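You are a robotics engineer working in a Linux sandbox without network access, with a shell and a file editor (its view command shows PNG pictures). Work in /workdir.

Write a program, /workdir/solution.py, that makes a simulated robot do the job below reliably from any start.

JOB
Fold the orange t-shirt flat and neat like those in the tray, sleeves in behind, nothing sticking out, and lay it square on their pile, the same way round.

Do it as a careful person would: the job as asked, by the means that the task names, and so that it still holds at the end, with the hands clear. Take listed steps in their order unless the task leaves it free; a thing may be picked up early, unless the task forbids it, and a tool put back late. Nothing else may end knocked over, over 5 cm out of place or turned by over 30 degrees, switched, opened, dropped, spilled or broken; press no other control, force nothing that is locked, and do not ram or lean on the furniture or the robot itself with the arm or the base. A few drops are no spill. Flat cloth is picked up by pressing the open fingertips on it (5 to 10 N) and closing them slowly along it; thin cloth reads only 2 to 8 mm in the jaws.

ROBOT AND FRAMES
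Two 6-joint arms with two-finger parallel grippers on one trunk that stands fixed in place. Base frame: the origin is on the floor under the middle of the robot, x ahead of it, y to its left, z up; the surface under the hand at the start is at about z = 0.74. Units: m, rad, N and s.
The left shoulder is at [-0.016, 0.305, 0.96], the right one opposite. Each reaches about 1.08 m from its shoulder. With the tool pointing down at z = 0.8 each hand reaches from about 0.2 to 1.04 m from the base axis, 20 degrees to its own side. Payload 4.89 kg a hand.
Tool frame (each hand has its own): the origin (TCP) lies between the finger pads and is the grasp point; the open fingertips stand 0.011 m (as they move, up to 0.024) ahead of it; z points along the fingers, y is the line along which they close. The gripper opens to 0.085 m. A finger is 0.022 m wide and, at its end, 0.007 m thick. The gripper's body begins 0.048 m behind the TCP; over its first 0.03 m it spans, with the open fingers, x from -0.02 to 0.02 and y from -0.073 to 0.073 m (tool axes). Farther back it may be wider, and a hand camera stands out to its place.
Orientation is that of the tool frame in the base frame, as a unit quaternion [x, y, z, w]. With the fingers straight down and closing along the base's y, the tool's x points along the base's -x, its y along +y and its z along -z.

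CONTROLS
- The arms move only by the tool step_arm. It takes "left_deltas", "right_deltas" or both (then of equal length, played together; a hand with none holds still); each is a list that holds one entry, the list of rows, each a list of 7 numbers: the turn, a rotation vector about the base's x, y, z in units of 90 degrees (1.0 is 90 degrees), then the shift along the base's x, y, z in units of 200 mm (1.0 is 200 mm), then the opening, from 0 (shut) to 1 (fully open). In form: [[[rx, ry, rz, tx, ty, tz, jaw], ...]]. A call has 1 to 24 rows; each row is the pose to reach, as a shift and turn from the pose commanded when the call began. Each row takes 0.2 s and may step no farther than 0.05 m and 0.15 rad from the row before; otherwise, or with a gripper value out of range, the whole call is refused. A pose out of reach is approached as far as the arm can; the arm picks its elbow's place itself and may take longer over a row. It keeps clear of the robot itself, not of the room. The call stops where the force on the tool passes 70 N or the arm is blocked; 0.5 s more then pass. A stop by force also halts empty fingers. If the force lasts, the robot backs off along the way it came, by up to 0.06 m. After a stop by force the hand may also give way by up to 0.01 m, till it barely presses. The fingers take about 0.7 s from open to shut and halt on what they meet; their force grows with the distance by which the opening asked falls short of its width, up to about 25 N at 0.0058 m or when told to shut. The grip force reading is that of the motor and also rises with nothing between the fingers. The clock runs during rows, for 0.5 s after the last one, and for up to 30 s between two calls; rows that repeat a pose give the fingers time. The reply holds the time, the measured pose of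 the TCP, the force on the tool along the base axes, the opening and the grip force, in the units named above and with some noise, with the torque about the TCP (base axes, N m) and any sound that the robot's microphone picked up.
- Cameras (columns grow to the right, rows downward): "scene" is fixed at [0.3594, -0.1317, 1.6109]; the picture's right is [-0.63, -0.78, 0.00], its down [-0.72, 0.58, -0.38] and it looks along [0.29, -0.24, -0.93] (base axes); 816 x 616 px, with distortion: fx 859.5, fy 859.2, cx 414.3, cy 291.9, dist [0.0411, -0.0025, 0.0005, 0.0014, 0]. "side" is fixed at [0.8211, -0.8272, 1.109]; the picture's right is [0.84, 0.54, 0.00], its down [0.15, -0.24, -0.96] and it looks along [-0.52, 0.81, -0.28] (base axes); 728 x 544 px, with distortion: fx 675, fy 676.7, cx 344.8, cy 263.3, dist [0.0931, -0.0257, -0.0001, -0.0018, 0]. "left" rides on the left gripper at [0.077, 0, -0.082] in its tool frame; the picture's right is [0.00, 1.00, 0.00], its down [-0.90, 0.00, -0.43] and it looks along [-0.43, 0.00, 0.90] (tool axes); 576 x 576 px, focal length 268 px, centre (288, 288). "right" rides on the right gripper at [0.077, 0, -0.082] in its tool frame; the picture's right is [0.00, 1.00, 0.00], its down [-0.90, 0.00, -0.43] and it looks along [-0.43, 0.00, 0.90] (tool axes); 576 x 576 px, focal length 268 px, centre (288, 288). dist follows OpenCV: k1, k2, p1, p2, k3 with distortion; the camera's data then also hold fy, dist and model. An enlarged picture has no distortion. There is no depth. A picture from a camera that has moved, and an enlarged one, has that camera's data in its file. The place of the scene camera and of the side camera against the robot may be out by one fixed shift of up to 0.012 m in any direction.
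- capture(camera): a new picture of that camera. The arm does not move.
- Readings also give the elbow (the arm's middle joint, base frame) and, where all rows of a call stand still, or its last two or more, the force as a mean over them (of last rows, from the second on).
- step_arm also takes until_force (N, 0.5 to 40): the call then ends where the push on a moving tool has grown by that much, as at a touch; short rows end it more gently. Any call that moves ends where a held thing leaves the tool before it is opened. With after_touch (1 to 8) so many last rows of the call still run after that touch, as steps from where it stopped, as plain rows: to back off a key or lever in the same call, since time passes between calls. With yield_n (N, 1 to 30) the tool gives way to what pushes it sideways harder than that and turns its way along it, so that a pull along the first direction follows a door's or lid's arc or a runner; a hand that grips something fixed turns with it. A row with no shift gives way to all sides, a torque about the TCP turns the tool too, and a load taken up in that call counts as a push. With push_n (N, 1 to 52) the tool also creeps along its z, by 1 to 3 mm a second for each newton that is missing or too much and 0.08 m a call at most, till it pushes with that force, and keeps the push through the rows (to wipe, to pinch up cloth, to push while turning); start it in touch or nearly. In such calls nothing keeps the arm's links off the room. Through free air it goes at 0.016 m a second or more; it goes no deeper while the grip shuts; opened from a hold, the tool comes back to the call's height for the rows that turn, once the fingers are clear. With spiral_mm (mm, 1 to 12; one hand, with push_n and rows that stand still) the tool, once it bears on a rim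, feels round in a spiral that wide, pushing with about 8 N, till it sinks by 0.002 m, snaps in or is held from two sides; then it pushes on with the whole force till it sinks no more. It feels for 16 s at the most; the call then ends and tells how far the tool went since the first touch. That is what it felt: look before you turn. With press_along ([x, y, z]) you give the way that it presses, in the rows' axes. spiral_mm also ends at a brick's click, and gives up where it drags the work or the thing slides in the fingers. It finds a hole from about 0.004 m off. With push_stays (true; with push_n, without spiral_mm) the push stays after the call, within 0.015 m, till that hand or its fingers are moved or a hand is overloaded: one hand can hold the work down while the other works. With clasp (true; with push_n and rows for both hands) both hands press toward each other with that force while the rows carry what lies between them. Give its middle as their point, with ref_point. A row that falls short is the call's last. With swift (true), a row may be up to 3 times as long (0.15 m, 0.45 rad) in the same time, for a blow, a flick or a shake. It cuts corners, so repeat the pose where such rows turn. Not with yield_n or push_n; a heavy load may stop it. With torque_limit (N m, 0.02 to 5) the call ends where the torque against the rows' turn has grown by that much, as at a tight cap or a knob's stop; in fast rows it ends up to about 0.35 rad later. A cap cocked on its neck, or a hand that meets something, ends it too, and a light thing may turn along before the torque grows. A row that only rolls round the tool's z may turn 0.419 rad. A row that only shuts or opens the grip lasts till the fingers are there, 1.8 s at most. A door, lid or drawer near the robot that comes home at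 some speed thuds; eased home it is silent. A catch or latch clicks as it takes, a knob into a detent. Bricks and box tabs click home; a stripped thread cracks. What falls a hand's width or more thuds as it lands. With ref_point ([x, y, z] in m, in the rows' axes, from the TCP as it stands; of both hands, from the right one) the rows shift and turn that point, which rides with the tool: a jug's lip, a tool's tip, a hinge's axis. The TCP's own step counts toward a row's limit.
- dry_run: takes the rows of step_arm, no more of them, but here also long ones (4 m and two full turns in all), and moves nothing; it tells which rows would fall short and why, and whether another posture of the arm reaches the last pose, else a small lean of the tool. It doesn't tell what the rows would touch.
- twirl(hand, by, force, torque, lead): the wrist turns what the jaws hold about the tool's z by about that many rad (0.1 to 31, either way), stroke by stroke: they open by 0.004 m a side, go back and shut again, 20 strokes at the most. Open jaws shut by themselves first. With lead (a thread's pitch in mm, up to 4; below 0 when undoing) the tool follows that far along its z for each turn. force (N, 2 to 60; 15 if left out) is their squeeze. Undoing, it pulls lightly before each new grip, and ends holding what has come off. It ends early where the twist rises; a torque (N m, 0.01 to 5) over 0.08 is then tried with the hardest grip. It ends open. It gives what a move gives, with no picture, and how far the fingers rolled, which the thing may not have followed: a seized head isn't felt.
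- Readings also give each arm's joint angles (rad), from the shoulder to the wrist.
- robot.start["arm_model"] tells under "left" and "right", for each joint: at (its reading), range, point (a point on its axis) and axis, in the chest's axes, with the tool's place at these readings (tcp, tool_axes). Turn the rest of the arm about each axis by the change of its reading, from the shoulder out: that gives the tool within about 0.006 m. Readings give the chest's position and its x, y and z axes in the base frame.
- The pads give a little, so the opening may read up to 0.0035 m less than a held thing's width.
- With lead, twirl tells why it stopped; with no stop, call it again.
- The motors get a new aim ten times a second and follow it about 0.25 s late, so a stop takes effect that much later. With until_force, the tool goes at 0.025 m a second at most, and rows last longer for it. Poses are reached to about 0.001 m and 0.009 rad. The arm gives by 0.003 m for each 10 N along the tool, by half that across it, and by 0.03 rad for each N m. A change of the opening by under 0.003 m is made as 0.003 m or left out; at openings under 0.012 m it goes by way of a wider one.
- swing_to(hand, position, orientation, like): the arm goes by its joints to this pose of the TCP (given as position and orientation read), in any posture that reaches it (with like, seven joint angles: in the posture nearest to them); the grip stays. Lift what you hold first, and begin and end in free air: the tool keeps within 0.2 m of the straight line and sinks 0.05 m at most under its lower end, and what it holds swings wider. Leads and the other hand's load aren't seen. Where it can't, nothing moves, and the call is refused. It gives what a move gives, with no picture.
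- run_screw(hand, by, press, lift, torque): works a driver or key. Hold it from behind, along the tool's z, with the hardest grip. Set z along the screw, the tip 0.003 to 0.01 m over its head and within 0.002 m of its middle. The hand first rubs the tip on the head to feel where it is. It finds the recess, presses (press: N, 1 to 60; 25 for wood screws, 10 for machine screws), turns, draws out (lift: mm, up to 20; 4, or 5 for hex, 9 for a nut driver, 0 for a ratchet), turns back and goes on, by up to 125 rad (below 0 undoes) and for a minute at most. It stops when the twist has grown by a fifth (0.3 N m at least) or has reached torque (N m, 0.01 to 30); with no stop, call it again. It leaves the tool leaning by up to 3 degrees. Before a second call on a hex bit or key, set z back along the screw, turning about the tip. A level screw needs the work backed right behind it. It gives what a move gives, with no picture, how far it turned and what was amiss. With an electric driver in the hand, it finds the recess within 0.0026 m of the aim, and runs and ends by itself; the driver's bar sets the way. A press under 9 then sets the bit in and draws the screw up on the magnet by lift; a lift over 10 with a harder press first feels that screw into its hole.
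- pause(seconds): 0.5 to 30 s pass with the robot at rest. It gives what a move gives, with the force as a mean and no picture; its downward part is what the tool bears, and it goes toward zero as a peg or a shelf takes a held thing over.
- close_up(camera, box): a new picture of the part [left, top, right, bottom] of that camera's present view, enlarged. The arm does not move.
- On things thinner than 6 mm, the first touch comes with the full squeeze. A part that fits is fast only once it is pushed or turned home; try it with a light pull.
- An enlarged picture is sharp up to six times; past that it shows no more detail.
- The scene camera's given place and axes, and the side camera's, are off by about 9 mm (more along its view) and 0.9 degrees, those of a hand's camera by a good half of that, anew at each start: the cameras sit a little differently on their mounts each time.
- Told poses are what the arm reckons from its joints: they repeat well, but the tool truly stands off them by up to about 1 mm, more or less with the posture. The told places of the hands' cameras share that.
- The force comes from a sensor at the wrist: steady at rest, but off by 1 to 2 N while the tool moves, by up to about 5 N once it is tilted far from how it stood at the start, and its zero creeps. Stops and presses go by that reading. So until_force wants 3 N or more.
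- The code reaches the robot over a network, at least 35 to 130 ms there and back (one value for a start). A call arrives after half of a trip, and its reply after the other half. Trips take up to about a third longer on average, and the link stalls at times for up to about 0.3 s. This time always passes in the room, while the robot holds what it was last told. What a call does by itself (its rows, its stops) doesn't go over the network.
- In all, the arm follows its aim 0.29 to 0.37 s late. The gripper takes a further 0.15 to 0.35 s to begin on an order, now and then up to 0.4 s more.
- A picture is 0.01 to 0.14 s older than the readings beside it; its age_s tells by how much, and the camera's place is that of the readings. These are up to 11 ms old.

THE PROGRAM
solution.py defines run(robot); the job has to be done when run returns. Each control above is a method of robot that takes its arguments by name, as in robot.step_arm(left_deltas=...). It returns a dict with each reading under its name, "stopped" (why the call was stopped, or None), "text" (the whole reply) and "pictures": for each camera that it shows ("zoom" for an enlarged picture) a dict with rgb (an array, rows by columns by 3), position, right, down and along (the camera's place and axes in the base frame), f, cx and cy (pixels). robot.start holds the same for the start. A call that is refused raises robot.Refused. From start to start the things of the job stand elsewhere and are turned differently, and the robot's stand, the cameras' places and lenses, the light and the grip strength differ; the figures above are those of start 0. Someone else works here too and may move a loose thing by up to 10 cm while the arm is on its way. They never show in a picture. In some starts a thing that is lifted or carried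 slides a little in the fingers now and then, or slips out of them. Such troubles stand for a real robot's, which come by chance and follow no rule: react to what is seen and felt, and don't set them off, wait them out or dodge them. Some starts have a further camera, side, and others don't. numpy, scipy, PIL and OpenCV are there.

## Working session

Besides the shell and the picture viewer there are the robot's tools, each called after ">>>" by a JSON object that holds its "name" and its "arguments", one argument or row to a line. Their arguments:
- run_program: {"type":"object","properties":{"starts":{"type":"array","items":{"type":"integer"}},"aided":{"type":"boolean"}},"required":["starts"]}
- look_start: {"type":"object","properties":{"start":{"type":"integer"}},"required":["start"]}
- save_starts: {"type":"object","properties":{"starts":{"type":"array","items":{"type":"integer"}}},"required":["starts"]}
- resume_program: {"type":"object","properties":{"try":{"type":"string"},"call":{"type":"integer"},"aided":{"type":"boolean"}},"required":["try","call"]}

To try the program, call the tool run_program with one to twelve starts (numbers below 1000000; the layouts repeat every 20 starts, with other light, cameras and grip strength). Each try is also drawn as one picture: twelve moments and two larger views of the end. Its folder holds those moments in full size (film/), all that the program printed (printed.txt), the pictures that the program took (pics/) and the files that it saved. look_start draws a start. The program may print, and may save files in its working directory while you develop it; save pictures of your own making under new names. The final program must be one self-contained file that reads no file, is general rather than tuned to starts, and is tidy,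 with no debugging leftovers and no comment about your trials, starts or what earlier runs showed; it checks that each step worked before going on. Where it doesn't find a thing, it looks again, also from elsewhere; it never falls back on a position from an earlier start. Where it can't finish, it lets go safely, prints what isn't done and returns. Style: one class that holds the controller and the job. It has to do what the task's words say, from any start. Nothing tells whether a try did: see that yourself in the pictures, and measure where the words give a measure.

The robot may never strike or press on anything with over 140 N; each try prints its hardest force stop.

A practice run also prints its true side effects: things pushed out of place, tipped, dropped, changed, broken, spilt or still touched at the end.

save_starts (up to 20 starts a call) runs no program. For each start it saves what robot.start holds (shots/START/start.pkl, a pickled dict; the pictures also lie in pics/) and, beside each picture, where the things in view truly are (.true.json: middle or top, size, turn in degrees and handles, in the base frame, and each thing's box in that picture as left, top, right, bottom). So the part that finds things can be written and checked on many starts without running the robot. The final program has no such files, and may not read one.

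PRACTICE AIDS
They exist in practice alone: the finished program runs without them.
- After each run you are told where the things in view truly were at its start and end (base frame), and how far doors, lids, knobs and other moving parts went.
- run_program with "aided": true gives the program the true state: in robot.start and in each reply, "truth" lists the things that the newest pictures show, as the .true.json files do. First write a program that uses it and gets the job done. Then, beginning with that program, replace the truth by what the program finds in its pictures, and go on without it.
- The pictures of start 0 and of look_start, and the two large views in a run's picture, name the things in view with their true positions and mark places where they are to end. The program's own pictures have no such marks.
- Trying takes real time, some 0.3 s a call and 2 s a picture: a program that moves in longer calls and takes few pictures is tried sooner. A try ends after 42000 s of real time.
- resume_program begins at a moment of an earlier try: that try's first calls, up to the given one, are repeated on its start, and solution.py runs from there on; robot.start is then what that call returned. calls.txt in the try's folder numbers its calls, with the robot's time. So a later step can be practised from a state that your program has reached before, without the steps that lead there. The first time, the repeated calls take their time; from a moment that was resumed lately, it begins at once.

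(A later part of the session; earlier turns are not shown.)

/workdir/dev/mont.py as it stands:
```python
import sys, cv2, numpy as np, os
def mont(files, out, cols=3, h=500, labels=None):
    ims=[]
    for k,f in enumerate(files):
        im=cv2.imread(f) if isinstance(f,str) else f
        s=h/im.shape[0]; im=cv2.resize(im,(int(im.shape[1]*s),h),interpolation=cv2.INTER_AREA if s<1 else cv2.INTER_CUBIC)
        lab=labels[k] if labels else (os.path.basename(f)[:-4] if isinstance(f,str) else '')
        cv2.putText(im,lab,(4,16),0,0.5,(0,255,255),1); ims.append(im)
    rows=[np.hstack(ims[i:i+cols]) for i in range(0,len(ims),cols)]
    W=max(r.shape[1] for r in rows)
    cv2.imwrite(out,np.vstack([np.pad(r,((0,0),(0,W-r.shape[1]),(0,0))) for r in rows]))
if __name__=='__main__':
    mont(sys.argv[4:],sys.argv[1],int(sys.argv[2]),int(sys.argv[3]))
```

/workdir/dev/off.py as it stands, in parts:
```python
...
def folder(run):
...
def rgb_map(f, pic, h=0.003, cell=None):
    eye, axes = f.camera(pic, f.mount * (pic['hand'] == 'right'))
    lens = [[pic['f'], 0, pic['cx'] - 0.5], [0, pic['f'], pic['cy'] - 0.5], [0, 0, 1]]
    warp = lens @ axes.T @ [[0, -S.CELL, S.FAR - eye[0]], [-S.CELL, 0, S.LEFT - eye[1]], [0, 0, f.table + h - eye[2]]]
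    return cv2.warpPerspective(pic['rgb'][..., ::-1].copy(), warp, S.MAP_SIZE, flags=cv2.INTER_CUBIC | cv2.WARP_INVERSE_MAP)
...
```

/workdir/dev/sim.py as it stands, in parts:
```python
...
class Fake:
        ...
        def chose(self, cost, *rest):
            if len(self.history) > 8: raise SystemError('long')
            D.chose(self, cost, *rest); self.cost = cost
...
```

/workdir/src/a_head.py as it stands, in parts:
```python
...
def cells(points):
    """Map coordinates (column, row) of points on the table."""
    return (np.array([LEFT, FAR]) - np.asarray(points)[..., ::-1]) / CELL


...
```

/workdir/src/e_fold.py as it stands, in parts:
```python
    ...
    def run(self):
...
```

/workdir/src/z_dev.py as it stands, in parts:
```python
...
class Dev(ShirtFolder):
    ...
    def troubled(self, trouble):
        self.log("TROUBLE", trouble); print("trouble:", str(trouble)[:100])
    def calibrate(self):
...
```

>>> {"name": "run_program", "arguments": {
  "starts": [200,201,202,203,205,206,208,209,210,213,216,218],
  "aided": true
}}

```text
start 200: the program ran to its end; ended at 391 s after 200 calls; force stops 0; side effects: none; picture: runs/022_start200/film.png
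truly, at the start (base frame, m): orange t-shirt middle [0.561, -0.43, 0.775], its own corners (two of the hem, then the upper outer ends) [[0.642, -0.435, 0.742], [0.566, -0.453, 0.741], [0.544, -0.332, 0.741], [0.622, -0.503, 0.743]], the middle of its top edge [0.47, -0.377, 0.741], 17% lying open; wash tub middle [0.868, -0.115, 0.782], turned -90.0 degrees; folded club shirt middle [0.522, -0.856, 0.776], turned -77.0 degrees; folded club shirt middle [0.524, -0.858, 0.755], turned -80.0 degrees
truly, at the end (base frame, m): orange t-shirt middle [0.501, -0.85, 0.802], its own corners (two of the hem, then the upper outer ends) [[0.584, -0.778, 0.791], [0.562, -0.812, 0.788], [0.495, -0.793, 0.787], [0.544, -0.854, 0.804]], the middle of its top edge [0.632, -0.849, 0.788], 27% lying open; folded club shirt middle [0.522, -0.849, 0.776], turned -77.0 degrees; folded club shirt middle [0.525, -0.851, 0.755], turned -80.0 degrees; shirt tray middle [0.523, -0.856, 0.747], turned -79.0 degrees
trouble: the left hand holds too little cloth
tips ends shoulder+shoulder hem+shoulder shoulder+shoulder waist+waist side

start 201: the program ran to its end; ended at 510 s after 376 calls; force stops 0; side effects: club tray was pushed out of place; picture: runs/022_start201/film.png
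truly, at the start (base frame, m): orange t-shirt middle [0.461, -0.33, 0.775], its own corners (two of the hem, then the upper outer ends) [[0.542, -0.335, 0.742], [0.466, -0.353, 0.741], [0.444, -0.232, 0.741], [0.522, -0.403, 0.743]], the middle of its top edge [0.37, -0.277, 0.741], 17% lying open; wash tub middle [0.741, -0.009, 0.782], turned -106.0 degrees; folded club shirt middle [0.432, -0.684, 0.776], turned -75.0 degrees; folded club shirt middle [0.434, -0.686, 0.755], turned -77.0 degrees; shirt tray middle [0.432, -0.691, 0.747], turned -76.0 degrees
truly, at the end (base frame, m): orange t-shirt middle [0.421, -0.263, 0.801], its own corners (two of the hem, then the upper outer ends) [[0.528, -0.247, 0.788], [0.517, -0.272, 0.788], [0.429, -0.209, 0.793], [0.461, -0.279, 0.799]], the middle of its top edge [0.543, -0.293, 0.788], 26% lying open
trouble: the tray could not be slid into place
trouble: the shirt was not found on the table
trouble: the shirt was not found on the table
trouble: the shirt was not found on the table
trouble: the shirt was not found on the table
trouble: the shirt was not found on the table
trouble: the shirt was not found on the table
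trouble: the shirt was not found on the table
trouble: the shirt was not found on the table
trouble: the shirt was not found on the table
trouble: the shirt was not found on the table
trouble: the shirt was not found on the table
trouble: the shirt was not found on the table
trouble: the shirt was not found on the table
trouble: the shirt was not found on the table
trouble: the shirt was not found on the table
trouble: the shirt was not found on the table
trouble: the shirt was not found on the table
trouble: the shirt was not found on the table
trouble: the shirt was not found on the table
trouble: the shirt was not found on the table
trouble: the shirt was not found on the table
trouble: the shirt was not found on the table
trouble: the shirt was not found on the table
trouble: the shirt was not found on the table
trouble: the shirt was not found on the table
trouble: the shirt was not found on the table
tips ends shoulder+shoulder waist+waist side

start 202: the program ran to its end; ended at 1251 s after 646 calls; force stops 1, the hardest at 103 N; side effects: club tray was pushed out of place; picture: runs/022_start202/film.png
truly, at the start (base frame, m): orange t-shirt middle [0.511, -0.38, 0.775], its own corners (two of the hem, then the upper outer ends) [[0.592, -0.385, 0.742], [0.516, -0.403, 0.741], [0.494, -0.282, 0.741], [0.572, -0.453, 0.743]], the middle of its top edge [0.42, -0.327, 0.741], 17% lying open; folded club shirt middle [0.481, -0.764, 0.776], turned -75.0 degrees; folded club shirt middle [0.483, -0.766, 0.755], turned -78.0 degrees; shirt tray middle [0.482, -0.771, 0.747], turned -77.0 degrees
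truly, at the end (base frame, m): orange t-shirt middle [0.5, -0.496, 0.796], its own corners (two of the hem, then the upper outer ends) [[0.559, -0.496, 0.781], [0.502, -0.462, 0.797], [0.401, -0.408, 0.793], [0.549, -0.512, 0.789]], the middle of its top edge [0.599, -0.526, 0.747], 24% lying open
trouble: a move was refused: row 1 steps farther than a row can; nothing moved
trouble: something is in the way of the hands
trouble: something is in the way of the hands
trouble: a move was refused: row 1 steps farther than a row can; nothing moved
trouble: something is in the way of the hands
trouble: something is in the way of the hands
trouble: a move was refused: row 1 steps farther than a row can; nothing moved
trouble: the right hand holds too little cloth
trouble: a move was stopped: stopped in row 16 (right hand): the force on the tool passed its limit at 103 N 
trouble: a move was refused: row 1 steps farther than a row can; nothing moved
trouble: the tray was not found
trouble: the tray was not found
trouble: the tray was not found
trouble: the tray was not found
trouble: the tray was not found
trouble: the tray was not found
trouble: the tray was not found
tips ends cuff+hem hem+shoulder shoulder+shoulder tips tips tips ends shoulder+shoulder tips tips tips ends cuff+cuff tips tips ends cuff+hem hem+shoulder tips ends cuff+cuff cuff+cuff cuff+cuff cuff+hem waist+waist side

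start 203: the program ran to its end; ended at 269 s after 330 calls; force stops 0; side effects: none; picture: runs/022_start203/film.png
truly, at the start (base frame, m): orange t-shirt middle [0.529, -0.46, 0.775], its own corners (two of the hem, then the upper outer ends) [[0.448, -0.455, 0.742], [0.524, -0.437, 0.741], [0.546, -0.558, 0.741], [0.468, -0.387, 0.743]], the middle of its top edge [0.62, -0.513, 0.741], 17% lying open
truly, at the end (base frame, m): orange t-shirt middle [0.423, -0.398, 0.749], its own corners (two of the hem, then the upper outer ends) [[0.521, -0.611, 0.761], [0.574, -0.339, 0.75], [0.338, -0.17, 0.757], [0.574, -0.533, 0.752]], the middle of its top edge [0.453, -0.279, 0.746], 46% lying open; folded club shirt middle [0.518, -0.921, 0.776], turned -89.0 degrees; folded club shirt middle [0.516, -0.929, 0.755], turned -91.0 degrees; shirt tray middle [0.517, -0.928, 0.747], turned -90.0 degrees
trouble: the tray was not found
trouble: the tray was not found
trouble: the tray was not found
trouble: the tray was not found
trouble: the tray was not found
trouble: the tray was not found
trouble: the tray was not found
trouble: the tray was not found
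trouble: the tray was not found
trouble: the tray was not found
trouble: the tray was not found
trouble: the tray was not found
trouble: the tray was not found
trouble: the tray was not found
trouble: the tray was not found
trouble: the tray was not found
trouble: the tray was not found
trouble: the tray was not found
trouble: the tray was not found
trouble: the tray was not found
trouble: the tray was not found
trouble: the tray was not found
trouble: the tray was not found
trouble: the tray was not found
trouble: the tray was not found
trouble: the tray was not found
trouble: the tray was not found
trouble: the tray was not found
trouble: the tray was not found
tips ends

start 205: the program ran to its end; ended at 1199 s after 569 calls; force stops 0; side effects: none; picture: runs/022_start205/film.png
truly, at the start (base frame, m): orange t-shirt middle [0.479, -0.41, 0.775], its own corners (two of the hem, then the upper outer ends) [[0.398, -0.406, 0.742], [0.474, -0.387, 0.741], [0.495, -0.508, 0.741], [0.418, -0.337, 0.743]], the middle of its top edge [0.57, -0.463, 0.741], 17% lying open; wash tub middle [0.767, -0.114, 0.782], turned -110.0 degrees
truly, at the end (base frame, m): orange t-shirt middle [0.444, -0.845, 0.8], its own corners (two of the hem, then the upper outer ends) [[0.546, -0.785, 0.788], [0.554, -0.843, 0.788], [0.468, -0.776, 0.787], [0.462, -0.838, 0.805]], the middle of its top edge [0.568, -0.862, 0.795], 27% lying open; folded club shirt middle [0.455, -0.849, 0.776], turned -85.0 degrees; folded club shirt middle [0.457, -0.854, 0.755], turned -88.0 degrees; shirt tray middle [0.454, -0.856, 0.747], turned -87.0 degrees
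trouble: a move was refused: row 1 steps farther than a row can; nothing moved
trouble: a move was stopped: stopped in row 18 (left hand): the arm was blocked (forearm on something outside
trouble: a move was refused: row 1 steps farther than a row can; nothing moved
trouble: the left hand holds too little cloth
tips ends cuff+hem tips ends cuff+hem tips ends cuff+cuff cuff+cuff tips ends cuff+hem tips ends cuff+cuff cuff+cuff tips ends cuff+hem shoulder+shoulder hem+hem waist+waist side side

start 206: the program ran to its end; ended at 1389 s after 634 calls; force stops 0; side effects: none; picture: runs/022_start206/film.png
truly, at the start (base frame, m): orange t-shirt middle [0.461, -0.43, 0.775], its own corners (two of the hem, then the upper outer ends) [[0.542, -0.435, 0.742], [0.466, -0.453, 0.741], [0.444, -0.332, 0.741], [0.522, -0.503, 0.743]], the middle of its top edge [0.37, -0.377, 0.741], 17% lying open; wash tub middle [0.767, -0.067, 0.782], turned -91.0 degrees; folded club shirt middle [0.424, -0.835, 0.776], turned -76.0 degrees; folded club shirt middle [0.427, -0.837, 0.755], turned -78.0 degrees
truly, at the end (base frame, m): orange t-shirt middle [0.516, -0.373, 0.746], its own corners (two of the hem, then the upper outer ends) [[0.67, -0.182, 0.742], [0.763, -0.493, 0.748], [0.478, -0.655, 0.753], [0.377, -0.127, 0.755]], the middle of its top edge [0.504, -0.375, 0.746], 70% lying open; folded club shirt middle [0.424, -0.835, 0.776], turned -76.0 degrees; folded club shirt middle [0.427, -0.837, 0.755], turned -78.0 degrees; shirt tray middle [0.425, -0.842, 0.747], turned -77.0 degrees
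trouble: a move was refused: row 1 steps farther than a row can; nothing moved
trouble: a move was refused: row 1 steps farther than a row can; nothing moved
trouble: a move was refused: row 1 steps farther than a row can; nothing moved
trouble: a move was refused: row 1 steps farther than a row can; nothing moved
trouble: the left hand holds too little cloth
CRASH SystemError('out of time')
tips ends cuff+cuff cuff+cuff tips ends cuff+hem tips ends cuff+hem tips ends shoulder+shoulder tips ends cuff+cuff tips ends cuff+hem hem+shoulder shoulder+shoulder tips ends cuff+hem hem+shoulder hem+shoulder waist+waist waist+waist tips ends

start 208: the program ran to its end; ended at 337 s after 180 calls; force stops 0; side effects: none; picture: runs/022_start208/film.png
truly, at the start (base frame, m): orange t-shirt middle [0.529, -0.31, 0.775], its own corners (two of the hem, then the upper outer ends) [[0.448, -0.305, 0.742], [0.524, -0.287, 0.741], [0.546, -0.408, 0.741], [0.468, -0.237, 0.743]], the middle of its top edge [0.62, -0.363, 0.741], 17% lying open; folded club shirt middle [0.507, -0.724, 0.776], turned -93.0 degrees; folded club shirt middle [0.505, -0.736, 0.755], turned -96.0 degrees; shirt tray middle [0.506, -0.731, 0.747], turned -95.0 degrees
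truly, at the end (base frame, m): orange t-shirt middle [0.482, -0.712, 0.8], its own corners (two of the hem, then the upper outer ends) [[0.615, -0.684, 0.788], [0.571, -0.689, 0.788], [0.487, -0.66, 0.787], [0.499, -0.739, 0.802]], the middle of its top edge [0.599, -0.749, 0.798], 25% lying open; folded club shirt middle [0.501, -0.721, 0.776], turned -92.0 degrees; folded club shirt middle [0.499, -0.731, 0.755], turned -94.0 degrees; shirt tray middle [0.499, -0.728, 0.747], turned -93.0 degrees
tips ends cuff+cuff hem+hem waist+waist side

start 209: the program ran to its end; ended at 469 s after 351 calls; force stops 0; side effects: club tee on the floor; picture: runs/022_start209/film.png
truly, at the start (base frame, m): orange t-shirt middle [0.579, -0.36, 0.775], its own corners (two of the hem, then the upper outer ends) [[0.498, -0.356, 0.742], [0.574, -0.337, 0.741], [0.595, -0.458, 0.741], [0.518, -0.287, 0.743]], the middle of its top edge [0.67, -0.413, 0.741], 17% lying open; folded club shirt middle [0.529, -0.78, 0.776], turned -83.0 degrees; folded club shirt middle [0.531, -0.784, 0.755], turned -86.0 degrees; shirt tray middle [0.528, -0.787, 0.747], turned -85.0 degrees
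truly, at the end (base frame, m): orange t-shirt middle [0.308, -0.52, 0.022], its own corners (two of the hem, then the upper outer ends) [[0.332, -0.38, 0.016], [0.126, -0.499, 0.002], [0.263, -0.537, 0.001], [0.387, -0.729, 0.008]], the middle of its top edge [0.309, -0.607, 0.002], 27% lying open
trouble: something is in the way of the hands
trouble: a move was refused: row 1 steps farther than a row can; nothing moved
trouble: the shirt was not found on the table
trouble: the shirt was not found on the table
trouble: the shirt was not found on the table
trouble: the shirt was not found on the table
trouble: the shirt was not found on the table
trouble: the shirt was not found on the table
trouble: the shirt was not found on the table
trouble: the shirt was not found on the table
trouble: the shirt was not found on the table
trouble: the shirt was not found on the table
trouble: the shirt was not found on the table
trouble: the shirt was not found on the table
trouble: the shirt was not found on the table
trouble: the shirt was not found on the table
trouble: the shirt was not found on the table
trouble: the shirt was not found on the table
trouble: the shirt was not found on the table
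trouble: the shirt was not found on the table
trouble: the shirt was not found on the table
trouble: the shirt was not found on the table
trouble: the shirt was not found on the table
trouble: the shirt was not found on the table
trouble: the shirt was not found on the table
trouble: the shirt was not found on the table
trouble: the shirt was not found on the table
tips ends shoulder+shoulder cuff+cuff cuff+hem hem+shoulder

start 210: the program ran to its end; ended at 922 s after 509 calls; force stops 0; side effects: club tee on the floor; picture: runs/022_start210/film.png
truly, at the start (base frame, m): orange t-shirt middle [0.661, -0.43, 0.775], its own corners (two of the hem, then the upper outer ends) [[0.742, -0.435, 0.742], [0.666, -0.453, 0.741], [0.644, -0.332, 0.741], [0.722, -0.503, 0.743]], the middle of its top edge [0.57, -0.377, 0.741], 17% lying open; folded club shirt middle [0.66, -0.797, 0.776], turned -85.0 degrees
truly, at the end (base frame, m): orange t-shirt middle [0.423, -0.508, 0.024], its own corners (two of the hem, then the upper outer ends) [[0.371, -0.524, 0.009], [0.522, -0.537, 0.022], [0.5, -0.658, 0.011], [0.336, -0.484, 0.042]], the middle of its top edge [0.312, -0.477, 0.018], 24% lying open
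trouble: something is in the way of the hands
trouble: a move was refused: row 1 steps farther than a row can; nothing moved
trouble: the shirt was not found on the table
trouble: the shirt was not found on the table
trouble: the shirt was not found on the table
trouble: the shirt was not found on the table
trouble: the shirt was not found on the table
trouble: the shirt was not found on the table
trouble: the shirt was not found on the table
trouble: the shirt was not found on the table
trouble: the shirt was not found on the table
trouble: the shirt was not found on the table
trouble: the shirt was not found on the table
trouble: the shirt was not found on the table
trouble: the shirt was not found on the table
trouble: the shirt was not found on the table
trouble: the shirt was not found on the table
trouble: the shirt was not found on the table
tips ends shoulder+shoulder shoulder+shoulder tips hem+shoulder hem+shoulder hem+shoulder hem+shoulder hem+shoulder tips ends cuff+hem tips ends cuff+hem hem+shoulder

start 213: the program ran to its end; ended at 657 s after 337 calls; force stops 0; side effects: none; picture: runs/022_start213/film.png
truly, at the start (base frame, m): orange t-shirt middle [0.579, -0.36, 0.775], its own corners (two of the hem, then the upper outer ends) [[0.498, -0.356, 0.742], [0.574, -0.337, 0.741], [0.595, -0.458, 0.741], [0.518, -0.287, 0.743]], the middle of its top edge [0.67, -0.413, 0.741], 17% lying open; wash tub middle [0.852, -0.021, 0.782], turned -92.0 degrees
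truly, at the end (base frame, m): orange t-shirt middle [0.556, -0.808, 0.801], its own corners (two of the hem, then the upper outer ends) [[0.655, -0.816, 0.794], [0.656, -0.79, 0.788], [0.603, -0.759, 0.787], [0.57, -0.863, 0.799]], the middle of its top edge [0.674, -0.867, 0.793], 24% lying open; folded club shirt middle [0.566, -0.82, 0.776], turned -104.0 degrees; folded club shirt middle [0.562, -0.831, 0.755], turned -106.0 degrees; shirt tray middle [0.559, -0.828, 0.747], turned -106.0 degrees
trouble: a move was refused: row 1 steps farther than a row can; nothing moved
trouble: a move was refused: row 1 steps farther than a row can; nothing moved
trouble: a move was stopped: stopped in row 1 (left hand): the arm was blocked (arm near the other arm); the 
trouble: the shirt has moved
tips ends shoulder+shoulder tips tips tips ends cuff+hem hem+shoulder shoulder+shoulder hem+shoulder shoulder+shoulder waist+waist side

start 216: the program ran to its end; ended at 1044 s after 873 calls; force stops 0; side effects: none; picture: runs/022_start216/film.png
truly, at the start (base frame, m): orange t-shirt middle [0.629, -0.41, 0.775], its own corners (two of the hem, then the upper outer ends) [[0.548, -0.405, 0.742], [0.624, -0.387, 0.741], [0.646, -0.508, 0.741], [0.568, -0.337, 0.743]], the middle of its top edge [0.72, -0.463, 0.741], 17% lying open; folded club shirt middle [0.576, -0.857, 0.776], turned -86.0 degrees; folded club shirt middle [0.578, -0.863, 0.755], turned -89.0 degrees; shirt tray middle [0.576, -0.864, 0.747], turned -87.0 degrees
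truly, at the end (base frame, m): orange t-shirt middle [0.629, -0.41, 0.775], its own corners (two of the hem, then the upper outer ends) [[0.548, -0.405, 0.742], [0.624, -0.387, 0.741], [0.646, -0.508, 0.741], [0.568, -0.337, 0.743]], the middle of its top edge [0.72, -0.463, 0.741], 17% lying open; folded club shirt middle [0.576, -0.857, 0.776], turned -86.0 degrees; folded club shirt middle [0.578, -0.863, 0.755], turned -89.0 degrees; shirt tray middle [0.576, -0.864, 0.747], turned -87.0 degrees
trouble: the pile was not seen well enough
trouble: the pile was not seen well enough
trouble: the pile was not seen well enough
trouble: the pile was not seen well enough
trouble: the pile was not seen well enough
trouble: the pile was not seen well enough
trouble: the pile was not seen well enough
trouble: the pile was not seen well enough
trouble: the pile was not found
trouble: the pile was not seen well enough
trouble: the pile was not seen well enough
trouble: the pile was not seen well enough
trouble: the pile was not seen well enough
trouble: the pile was not seen well enough
trouble: the pile was not seen well enough
trouble: the pile was not seen well enough
trouble: the pile was not seen well enough
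trouble: the pile was not seen well enough
trouble: the pile was not seen well enough
trouble: the pile was not seen well enough
trouble: the pile was not seen well enough
trouble: the pile was not seen well enough
trouble: the pile was not seen well enough
trouble: the pile was not seen well enough
trouble: the pile was not seen well enough
trouble: the pile was not seen well enough
trouble: the pile was not seen well enough
trouble: the pile was not seen well enough
trouble: the pile was not seen well enough
trouble: the pile was not seen well enough

start 218: the program ran to its end; ended at 895 s after 519 calls; force stops 0; side effects: club tray was pushed out of place; picture: runs/022_start218/film.png
truly, at the start (base frame, m): orange t-shirt middle [0.579, -0.41, 0.775], its own corners (two of the hem, then the upper outer ends) [[0.498, -0.406, 0.742], [0.574, -0.387, 0.741], [0.595, -0.508, 0.741], [0.518, -0.337, 0.743]], the middle of its top edge [0.67, -0.463, 0.741], 17% lying open; folded club shirt middle [0.536, -0.777, 0.776], turned -96.0 degrees; folded club shirt middle [0.533, -0.791, 0.755], turned -99.0 degrees; shirt tray middle [0.535, -0.784, 0.747], turned -97.0 degrees
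truly, at the end (base frame, m): orange t-shirt middle [0.589, -0.482, 0.8], its own corners (two of the hem, then the upper outer ends) [[0.709, -0.489, 0.791], [0.66, -0.521, 0.788], [0.642, -0.429, 0.787], [0.624, -0.504, 0.796]], the middle of its top edge [0.699, -0.56, 0.788], 28% lying open
trouble: the left hand holds too little cloth
trouble: the tray could not be slid into place
trouble: the shirt was not found on the table
trouble: the shirt was not found on the table
trouble: the shirt was not found on the table
trouble: the shirt was not found on the table
trouble: the shirt was not found on the table
trouble: the shirt was not found on the table
trouble: the shirt was not found on the table
trouble: the shirt was not found on the table
trouble: the shirt was not found on the table
trouble: the shirt was not found on the table
trouble: the shirt was not found on the table
trouble: the shirt was not found on the table
trouble: the shirt was not found on the table
trouble: the shirt was not found on the table
trouble: the shirt was not found on the table
trouble: the shirt was not found on the table
trouble: the shirt was not found on the table
tips ends cuff+hem tips ends shoulder+shoulder hem+shoulder hem+shoulder cuff+hem cuff+hem waist+waist shoulder+shoulder waist+waist side side
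```

```bash
cd /workdir
sed -i 's/self.log("TROUBLE", trouble); print("trouble:", str(trouble)\[:100\])/self.log("TROUBLE", trouble); self.troubles = getattr(self, "troubles", 0) + 1/' src/z_dev.py; cat dev/seq.py dev/tags.py; for k in 200 205 206; do tail -1 runs/022_start$k/log.txt | cut -c1-30; done
```

```text
"""seq.py out cols run..: one row per run, the judged states warped to the map (robot at the bottom)"""
import sys; from off import *
out, cols = sys.argv[1], int(sys.argv[2]); rows=[]
for a in sys.argv[3:]:
    run=a.split(':')[0]; skip=int((a+':0').split(':')[1]); f=folder(run); ims=[]
    for n,m in f.meta.items():
        if m.get('tag')=='judge':
            im=rgb_map(f,f.pic(n)); t=m['truth'].get('orange t-shirt'); c=m.get('centre', S.placed(m['judge'][0],(0.25,0)) if 'judge' in m else (0.6,-0.3)); c=S.cells(c).astype(int)
            if t:
                for p,col in zip(t['own_corners']+[t['neck']],[(0,255,0)]*2+[(255,0,0)]*2+[(255,255,255)]): cv2.circle(im,tuple(S.cells(p[:2]).astype(int).tolist()),4,col,1)
            im=np.pad(im,((200,200),(200,200),(0,0)))[c[1]+40:c[1]+360,c[0]+40:c[0]+360]; im=cv2.resize(im,(280,280),interpolation=cv2.INTER_AREA)
            cv2.putText(im,'%s #%d %s'%(run.split('start')[1],n,m['stage'][:12]),(3,14),0,0.45,(0,255,255),1); ims.append(im)
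    ims=ims[skip:skip+cols]; rows.append(np.hstack(ims+[np.zeros((280,280,3),np.uint8)]*(cols-len(ims))))
cv2.imwrite(out,np.vstack(rows))
"""tags.py out cols h tag[,tag] run [run..]  : montage of tagged pictures (raw, cropped for hand cameras); run may be run:lo:hi"""
import sys, pickle, cv2, numpy as np
sys.path.insert(0,'/workdir/dev')
from mont import mont
out, cols, h, tags = sys.argv[1], int(sys.argv[2]), int(sys.argv[3]), sys.argv[4].split(',')
ims, labs = [], []
for r in sys.argv[5:]:
    p = r.split(':'); lo = int(p[1]) if len(p) > 1 else 0; hi = int(p[2]) if len(p) > 2 else 9999
    d = '/workdir/runs/' + p[0]
    for m in pickle.load(open(d + '/meta.pkl', 'rb'))['meta']:
        if (m.get('tag') in tags or tags == ['all']) and lo <= m['n'] <= hi:
            im = cv2.imread('%s/p%03d.jpg' % (d, m['n']))
            if m['cam'] in ('left', 'right') and m.get('tag') != 'hover': im = im[0:440, 40:536]
            ims.append(im); labs.append('%s #%d %s %s' % (p[0].split('start')[-1], m['n'], m.get('tag', ''), m['cam'][0]))
mont(ims, out, cols, h, labs)
[ 391.1  1973] SLID [ 0.523 -0
[1199.0  5705] SLID [ 0.457 -0
```

```bash
cd /workdir; python3 dev/tags.py view/a.png 6 300 final 022_start200 022_start201 022_start202 022_start205 022_start208 022_start213 022_start218; grep -h NEAT runs/022_start*/log.txt | cut -c1-420
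```

```text
[ 373.2  1915] NEAT True {'name': 'orange t-shirt', 'centre': [0.523, -0.465, 0.802], 'corners': [[0.661, -0.391, 0.799], [0.434, -0.355, 0.8], [0.401, -0.522, 0.828], [0.646, -0.565, 0.801]], 'top_z': 0.841, 'own_corners': [[0.626, -0.426, 0.791], [0.595, -0.45, 0.788], [0.538, -0.409, 0.787], [0.562, -0.483, 0.804]], 'lies_open': 0.27, 'neck': [0.647, -0.509, 0.788]}
[ 284.1  1622] NEAT True {'name': 'orange t-shirt', 'centre': [0.421, -0.263, 0.801], 'corners': [[0.548, -0.183, 0.808], [0.317, -0.164, 0.798], [0.306, -0.33, 0.818], [0.53, -0.375, 0.797]], 'top_z': 0.846, 'own_corners': [[0.528, -0.247, 0.788], [0.517, -0.272, 0.788], [0.429, -0.209, 0.793], [0.461, -0.279, 0.799]], 'lies_open': 0.26, 'neck': [0.543, -0.293, 0.788]}
[1179.6  5639] NEAT True {'name': 'orange t-shirt', 'centre': [0.533, -0.402, 0.8], 'corners': [[0.665, -0.341, 0.797], [0.451, -0.274, 0.806], [0.404, -0.452, 0.812], [0.617, -0.535, 0.802]], 'top_z': 0.83, 'own_corners': [[0.651, -0.38, 0.788], [0.638, -0.437, 0.788], [0.581, -0.345, 0.787], [0.553, -0.401, 0.805]], 'lies_open': 0.28, 'neck': [0.645, -0.46, 0.795]}
[ 320.2  1771] NEAT True {'name': 'orange t-shirt', 'centre': [0.528, -0.438, 0.8], 'corners': [[0.67, -0.366, 0.798], [0.428, -0.349, 0.799], [0.403, -0.516, 0.805], [0.646, -0.536, 0.807]], 'top_z': 0.822, 'own_corners': [[0.662, -0.411, 0.788], [0.617, -0.416, 0.788], [0.534, -0.386, 0.787], [0.545, -0.464, 0.802]], 'lies_open': 0.25, 'neck': [0.645, -0.475, 0.798]}
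[ 638.8  3297] NEAT True {'name': 'orange t-shirt', 'centre': [0.708, -0.449, 0.801], 'corners': [[0.851, -0.445, 0.797], [0.663, -0.316, 0.799], [0.568, -0.439, 0.813], [0.765, -0.591, 0.806]], 'top_z': 0.827, 'own_corners': [[0.798, -0.49, 0.794], [0.808, -0.467, 0.788], [0.77, -0.419, 0.787], [0.702, -0.506, 0.799]], 'lies_open': 0.24, 'neck': [0.798, -0.545, 0.793]}
[ 726.3  3412] NEAT True {'name': 'orange t-shirt', 'centre': [0.589, -0.482, 0.8], 'corners': [[0.736, -0.447, 0.806], [0.534, -0.349, 0.81], [0.446, -0.502, 0.818], [0.649, -0.622, 0.798]], 'top_z': 0.838, 'own_corners': [[0.709, -0.489, 0.791], [0.66, -0.521, 0.788], [0.642, -0.429, 0.787], [0.624, -0.504, 0.796]], 'lies_open': 0.28, 'neck': [0.699, -0.56, 0.788]}
```

View /workdir/view/a.png

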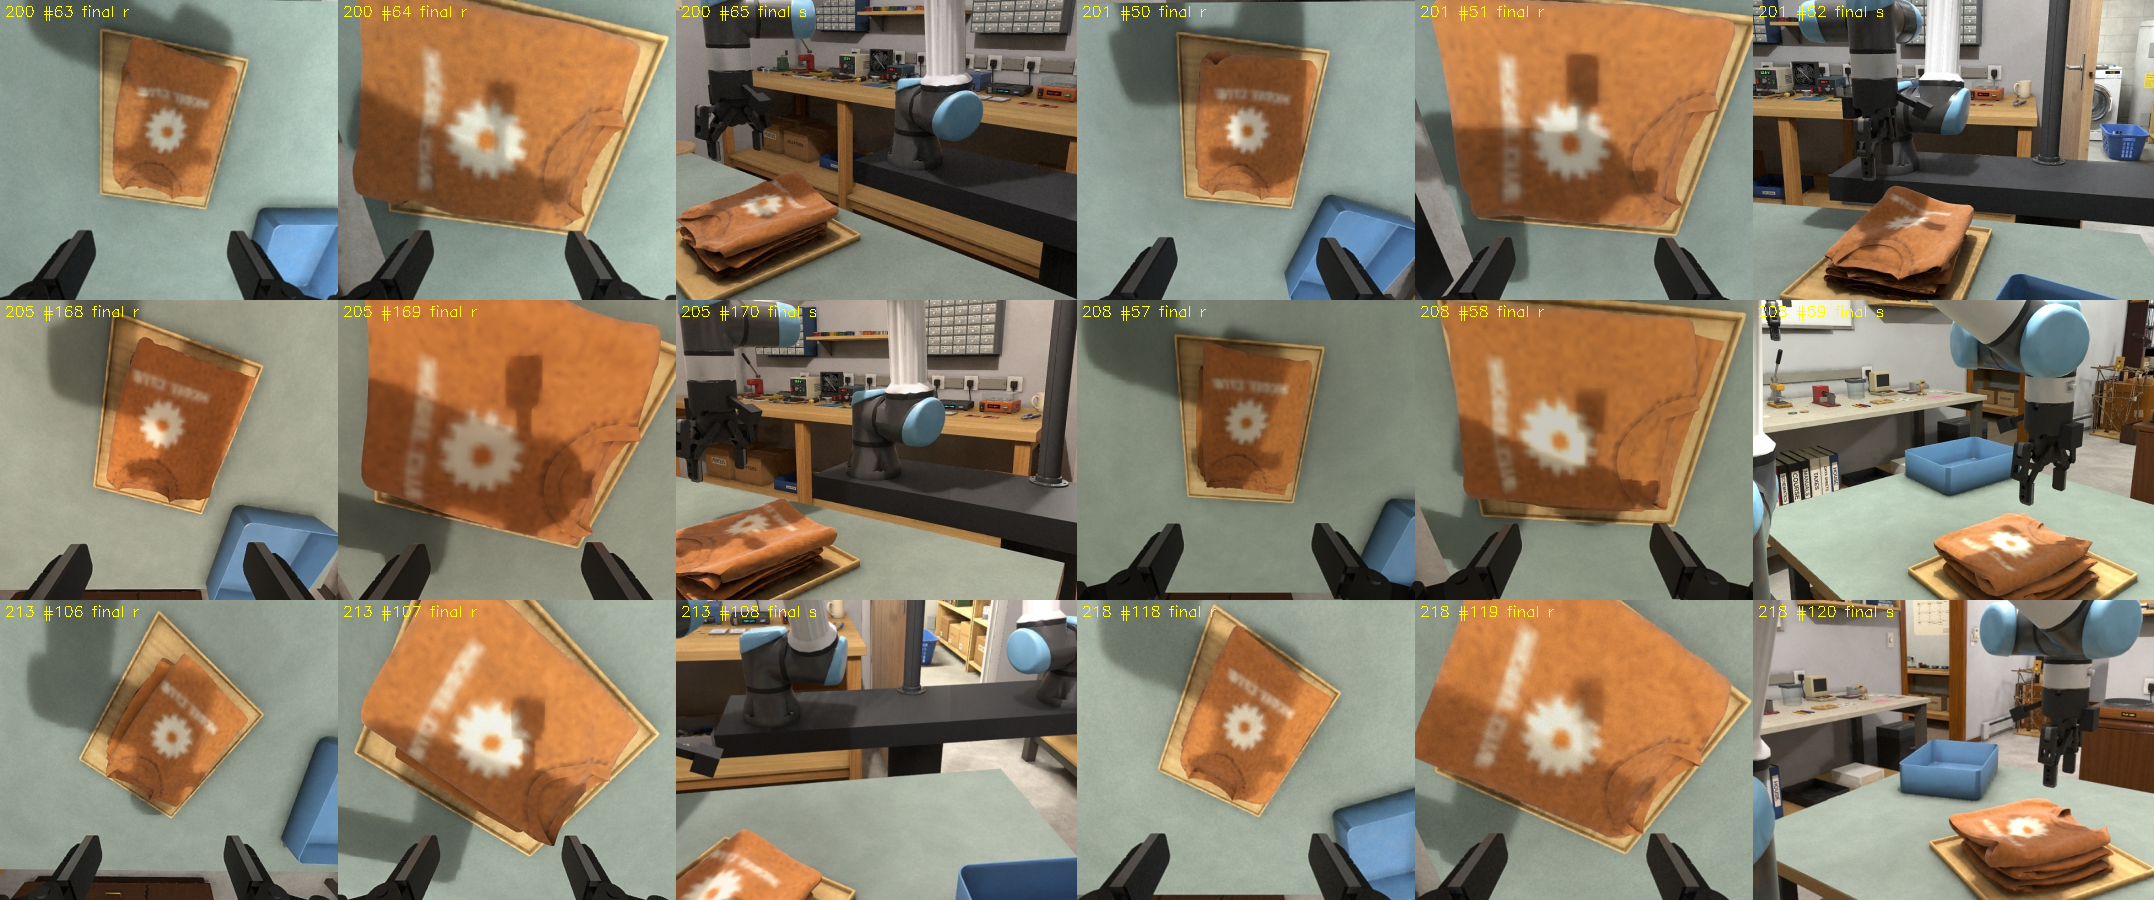

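```bash
cd /workdir; cat > dev/seq.py <<'EOF'
"""seq.py out cols run[:skip[:count]]..: the judged states warped to the map (robot at the bottom), with the next pinch (yellow) and the true corners"""
import sys, re; from off import *
out, cols = sys.argv[1], int(sys.argv[2]); rows=[]; size = int(os.environ.get('SIZE', 240))
for a in sys.argv[3:]:
    p = a.split(':'); run = p[0]; skip = int(p[1]) if len(p) > 1 else 0; count = int(p[2]) if len(p) > 2 else cols; f=folder(run); ims=[]
    log = open(f.dir + '/log.txt').read()
    for n,m in f.meta.items():
        if m.get('tag')=='judge':
            im=rgb_map(f,f.pic(n)); t=m['truth'].get('orange t-shirt'); c=S.cells(m['centre']).astype(int)
            part = log.split('PIC %d judge' % n)[1].split('ADVANCE')[0]; chose = [x for x in re.findall(r'CHOSE (.*?) cost|(OPEN)|(STACK)', part)]
            pinch = re.search(r'push_n.*', part)
            for xy in re.findall(r'([lr]) \[([-\d.]+), ([-\d.]+)', pinch.group(0)) if pinch else []:
                cv2.drawMarker(im, tuple(S.cells([float(v) for v in xy[1:]]).astype(int).tolist()), (0, 255, 255) if xy[0] == 'r' else (255, 0, 255), 0, 12, 2)
            if t:
                for q,col in zip(t['own_corners']+[t['neck']],[(0,255,0)]*2+[(255,0,0)]*2+[(255,255,255)]): cv2.circle(im,tuple(S.cells(q[:2]).astype(int).tolist()),5,col,2)
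            im=np.pad(im,((200,200),(200,200),(0,0)))[c[1]+35:c[1]+365,c[0]+35:c[0]+365]; im=cv2.resize(im,(size,size),interpolation=cv2.INTER_AREA)
            name = ''.join(chose[0]).replace(' and ', '+').replace('shoulder', 'sh') if chose else ''
            cv2.putText(im,'%s #%d s%.0f > %s%s'%(run.split('start')[1],n,m['judge'][1], name, ' !' * ('TROUBLE' in part)),(3,14),0,0.42,(0,255,255),1); ims.append(im)
    ims=ims[skip:skip+count]; ims += [np.zeros((size,size,3),np.uint8)] * (-len(ims) % cols)
    rows += [np.hstack(ims[i:i + cols]) for i in range(0, len(ims), cols)]
cv2.imwrite(out,np.vstack(rows))
EOF
python3 dev/seq.py view/a.png 8 022_start200:1 022_start201:1 022_start208:1 022_start209:1 022_start213:1:16
```

```text
(no output)
```

View /workdir/view/a.png

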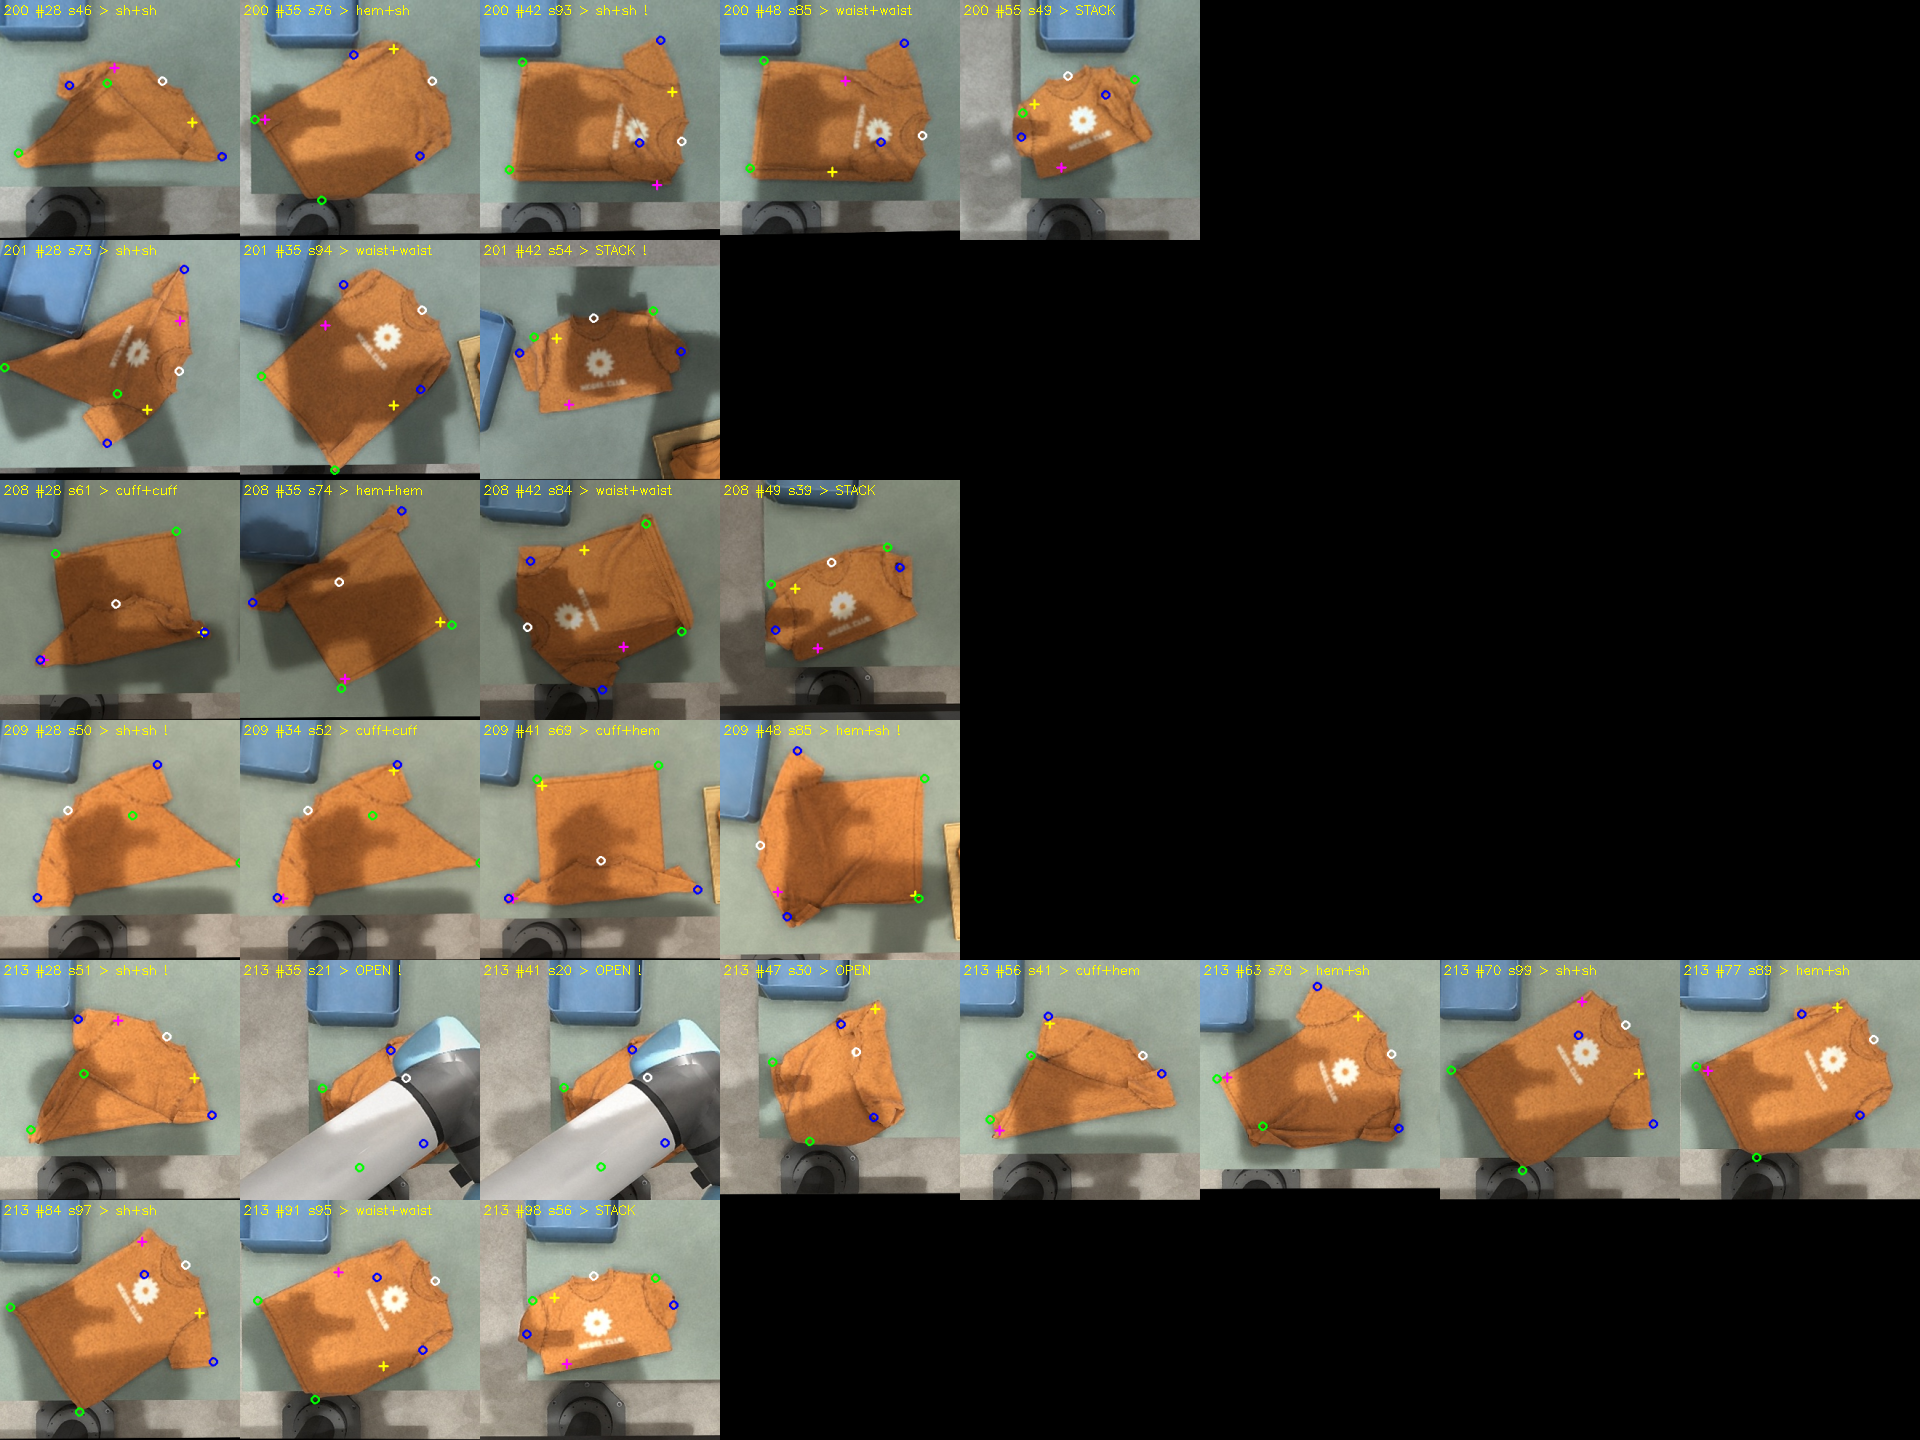

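```bash
cd /workdir; python3 dev/seq.py view/a.png 8 022_start205:1:16 022_start206:1:24 022_start218:1:8;  python3 dev/seq.py view/b.png 8 022_start202:1:24 022_start210:1:16 022_start218:9:8
```

```text
(no output)
```

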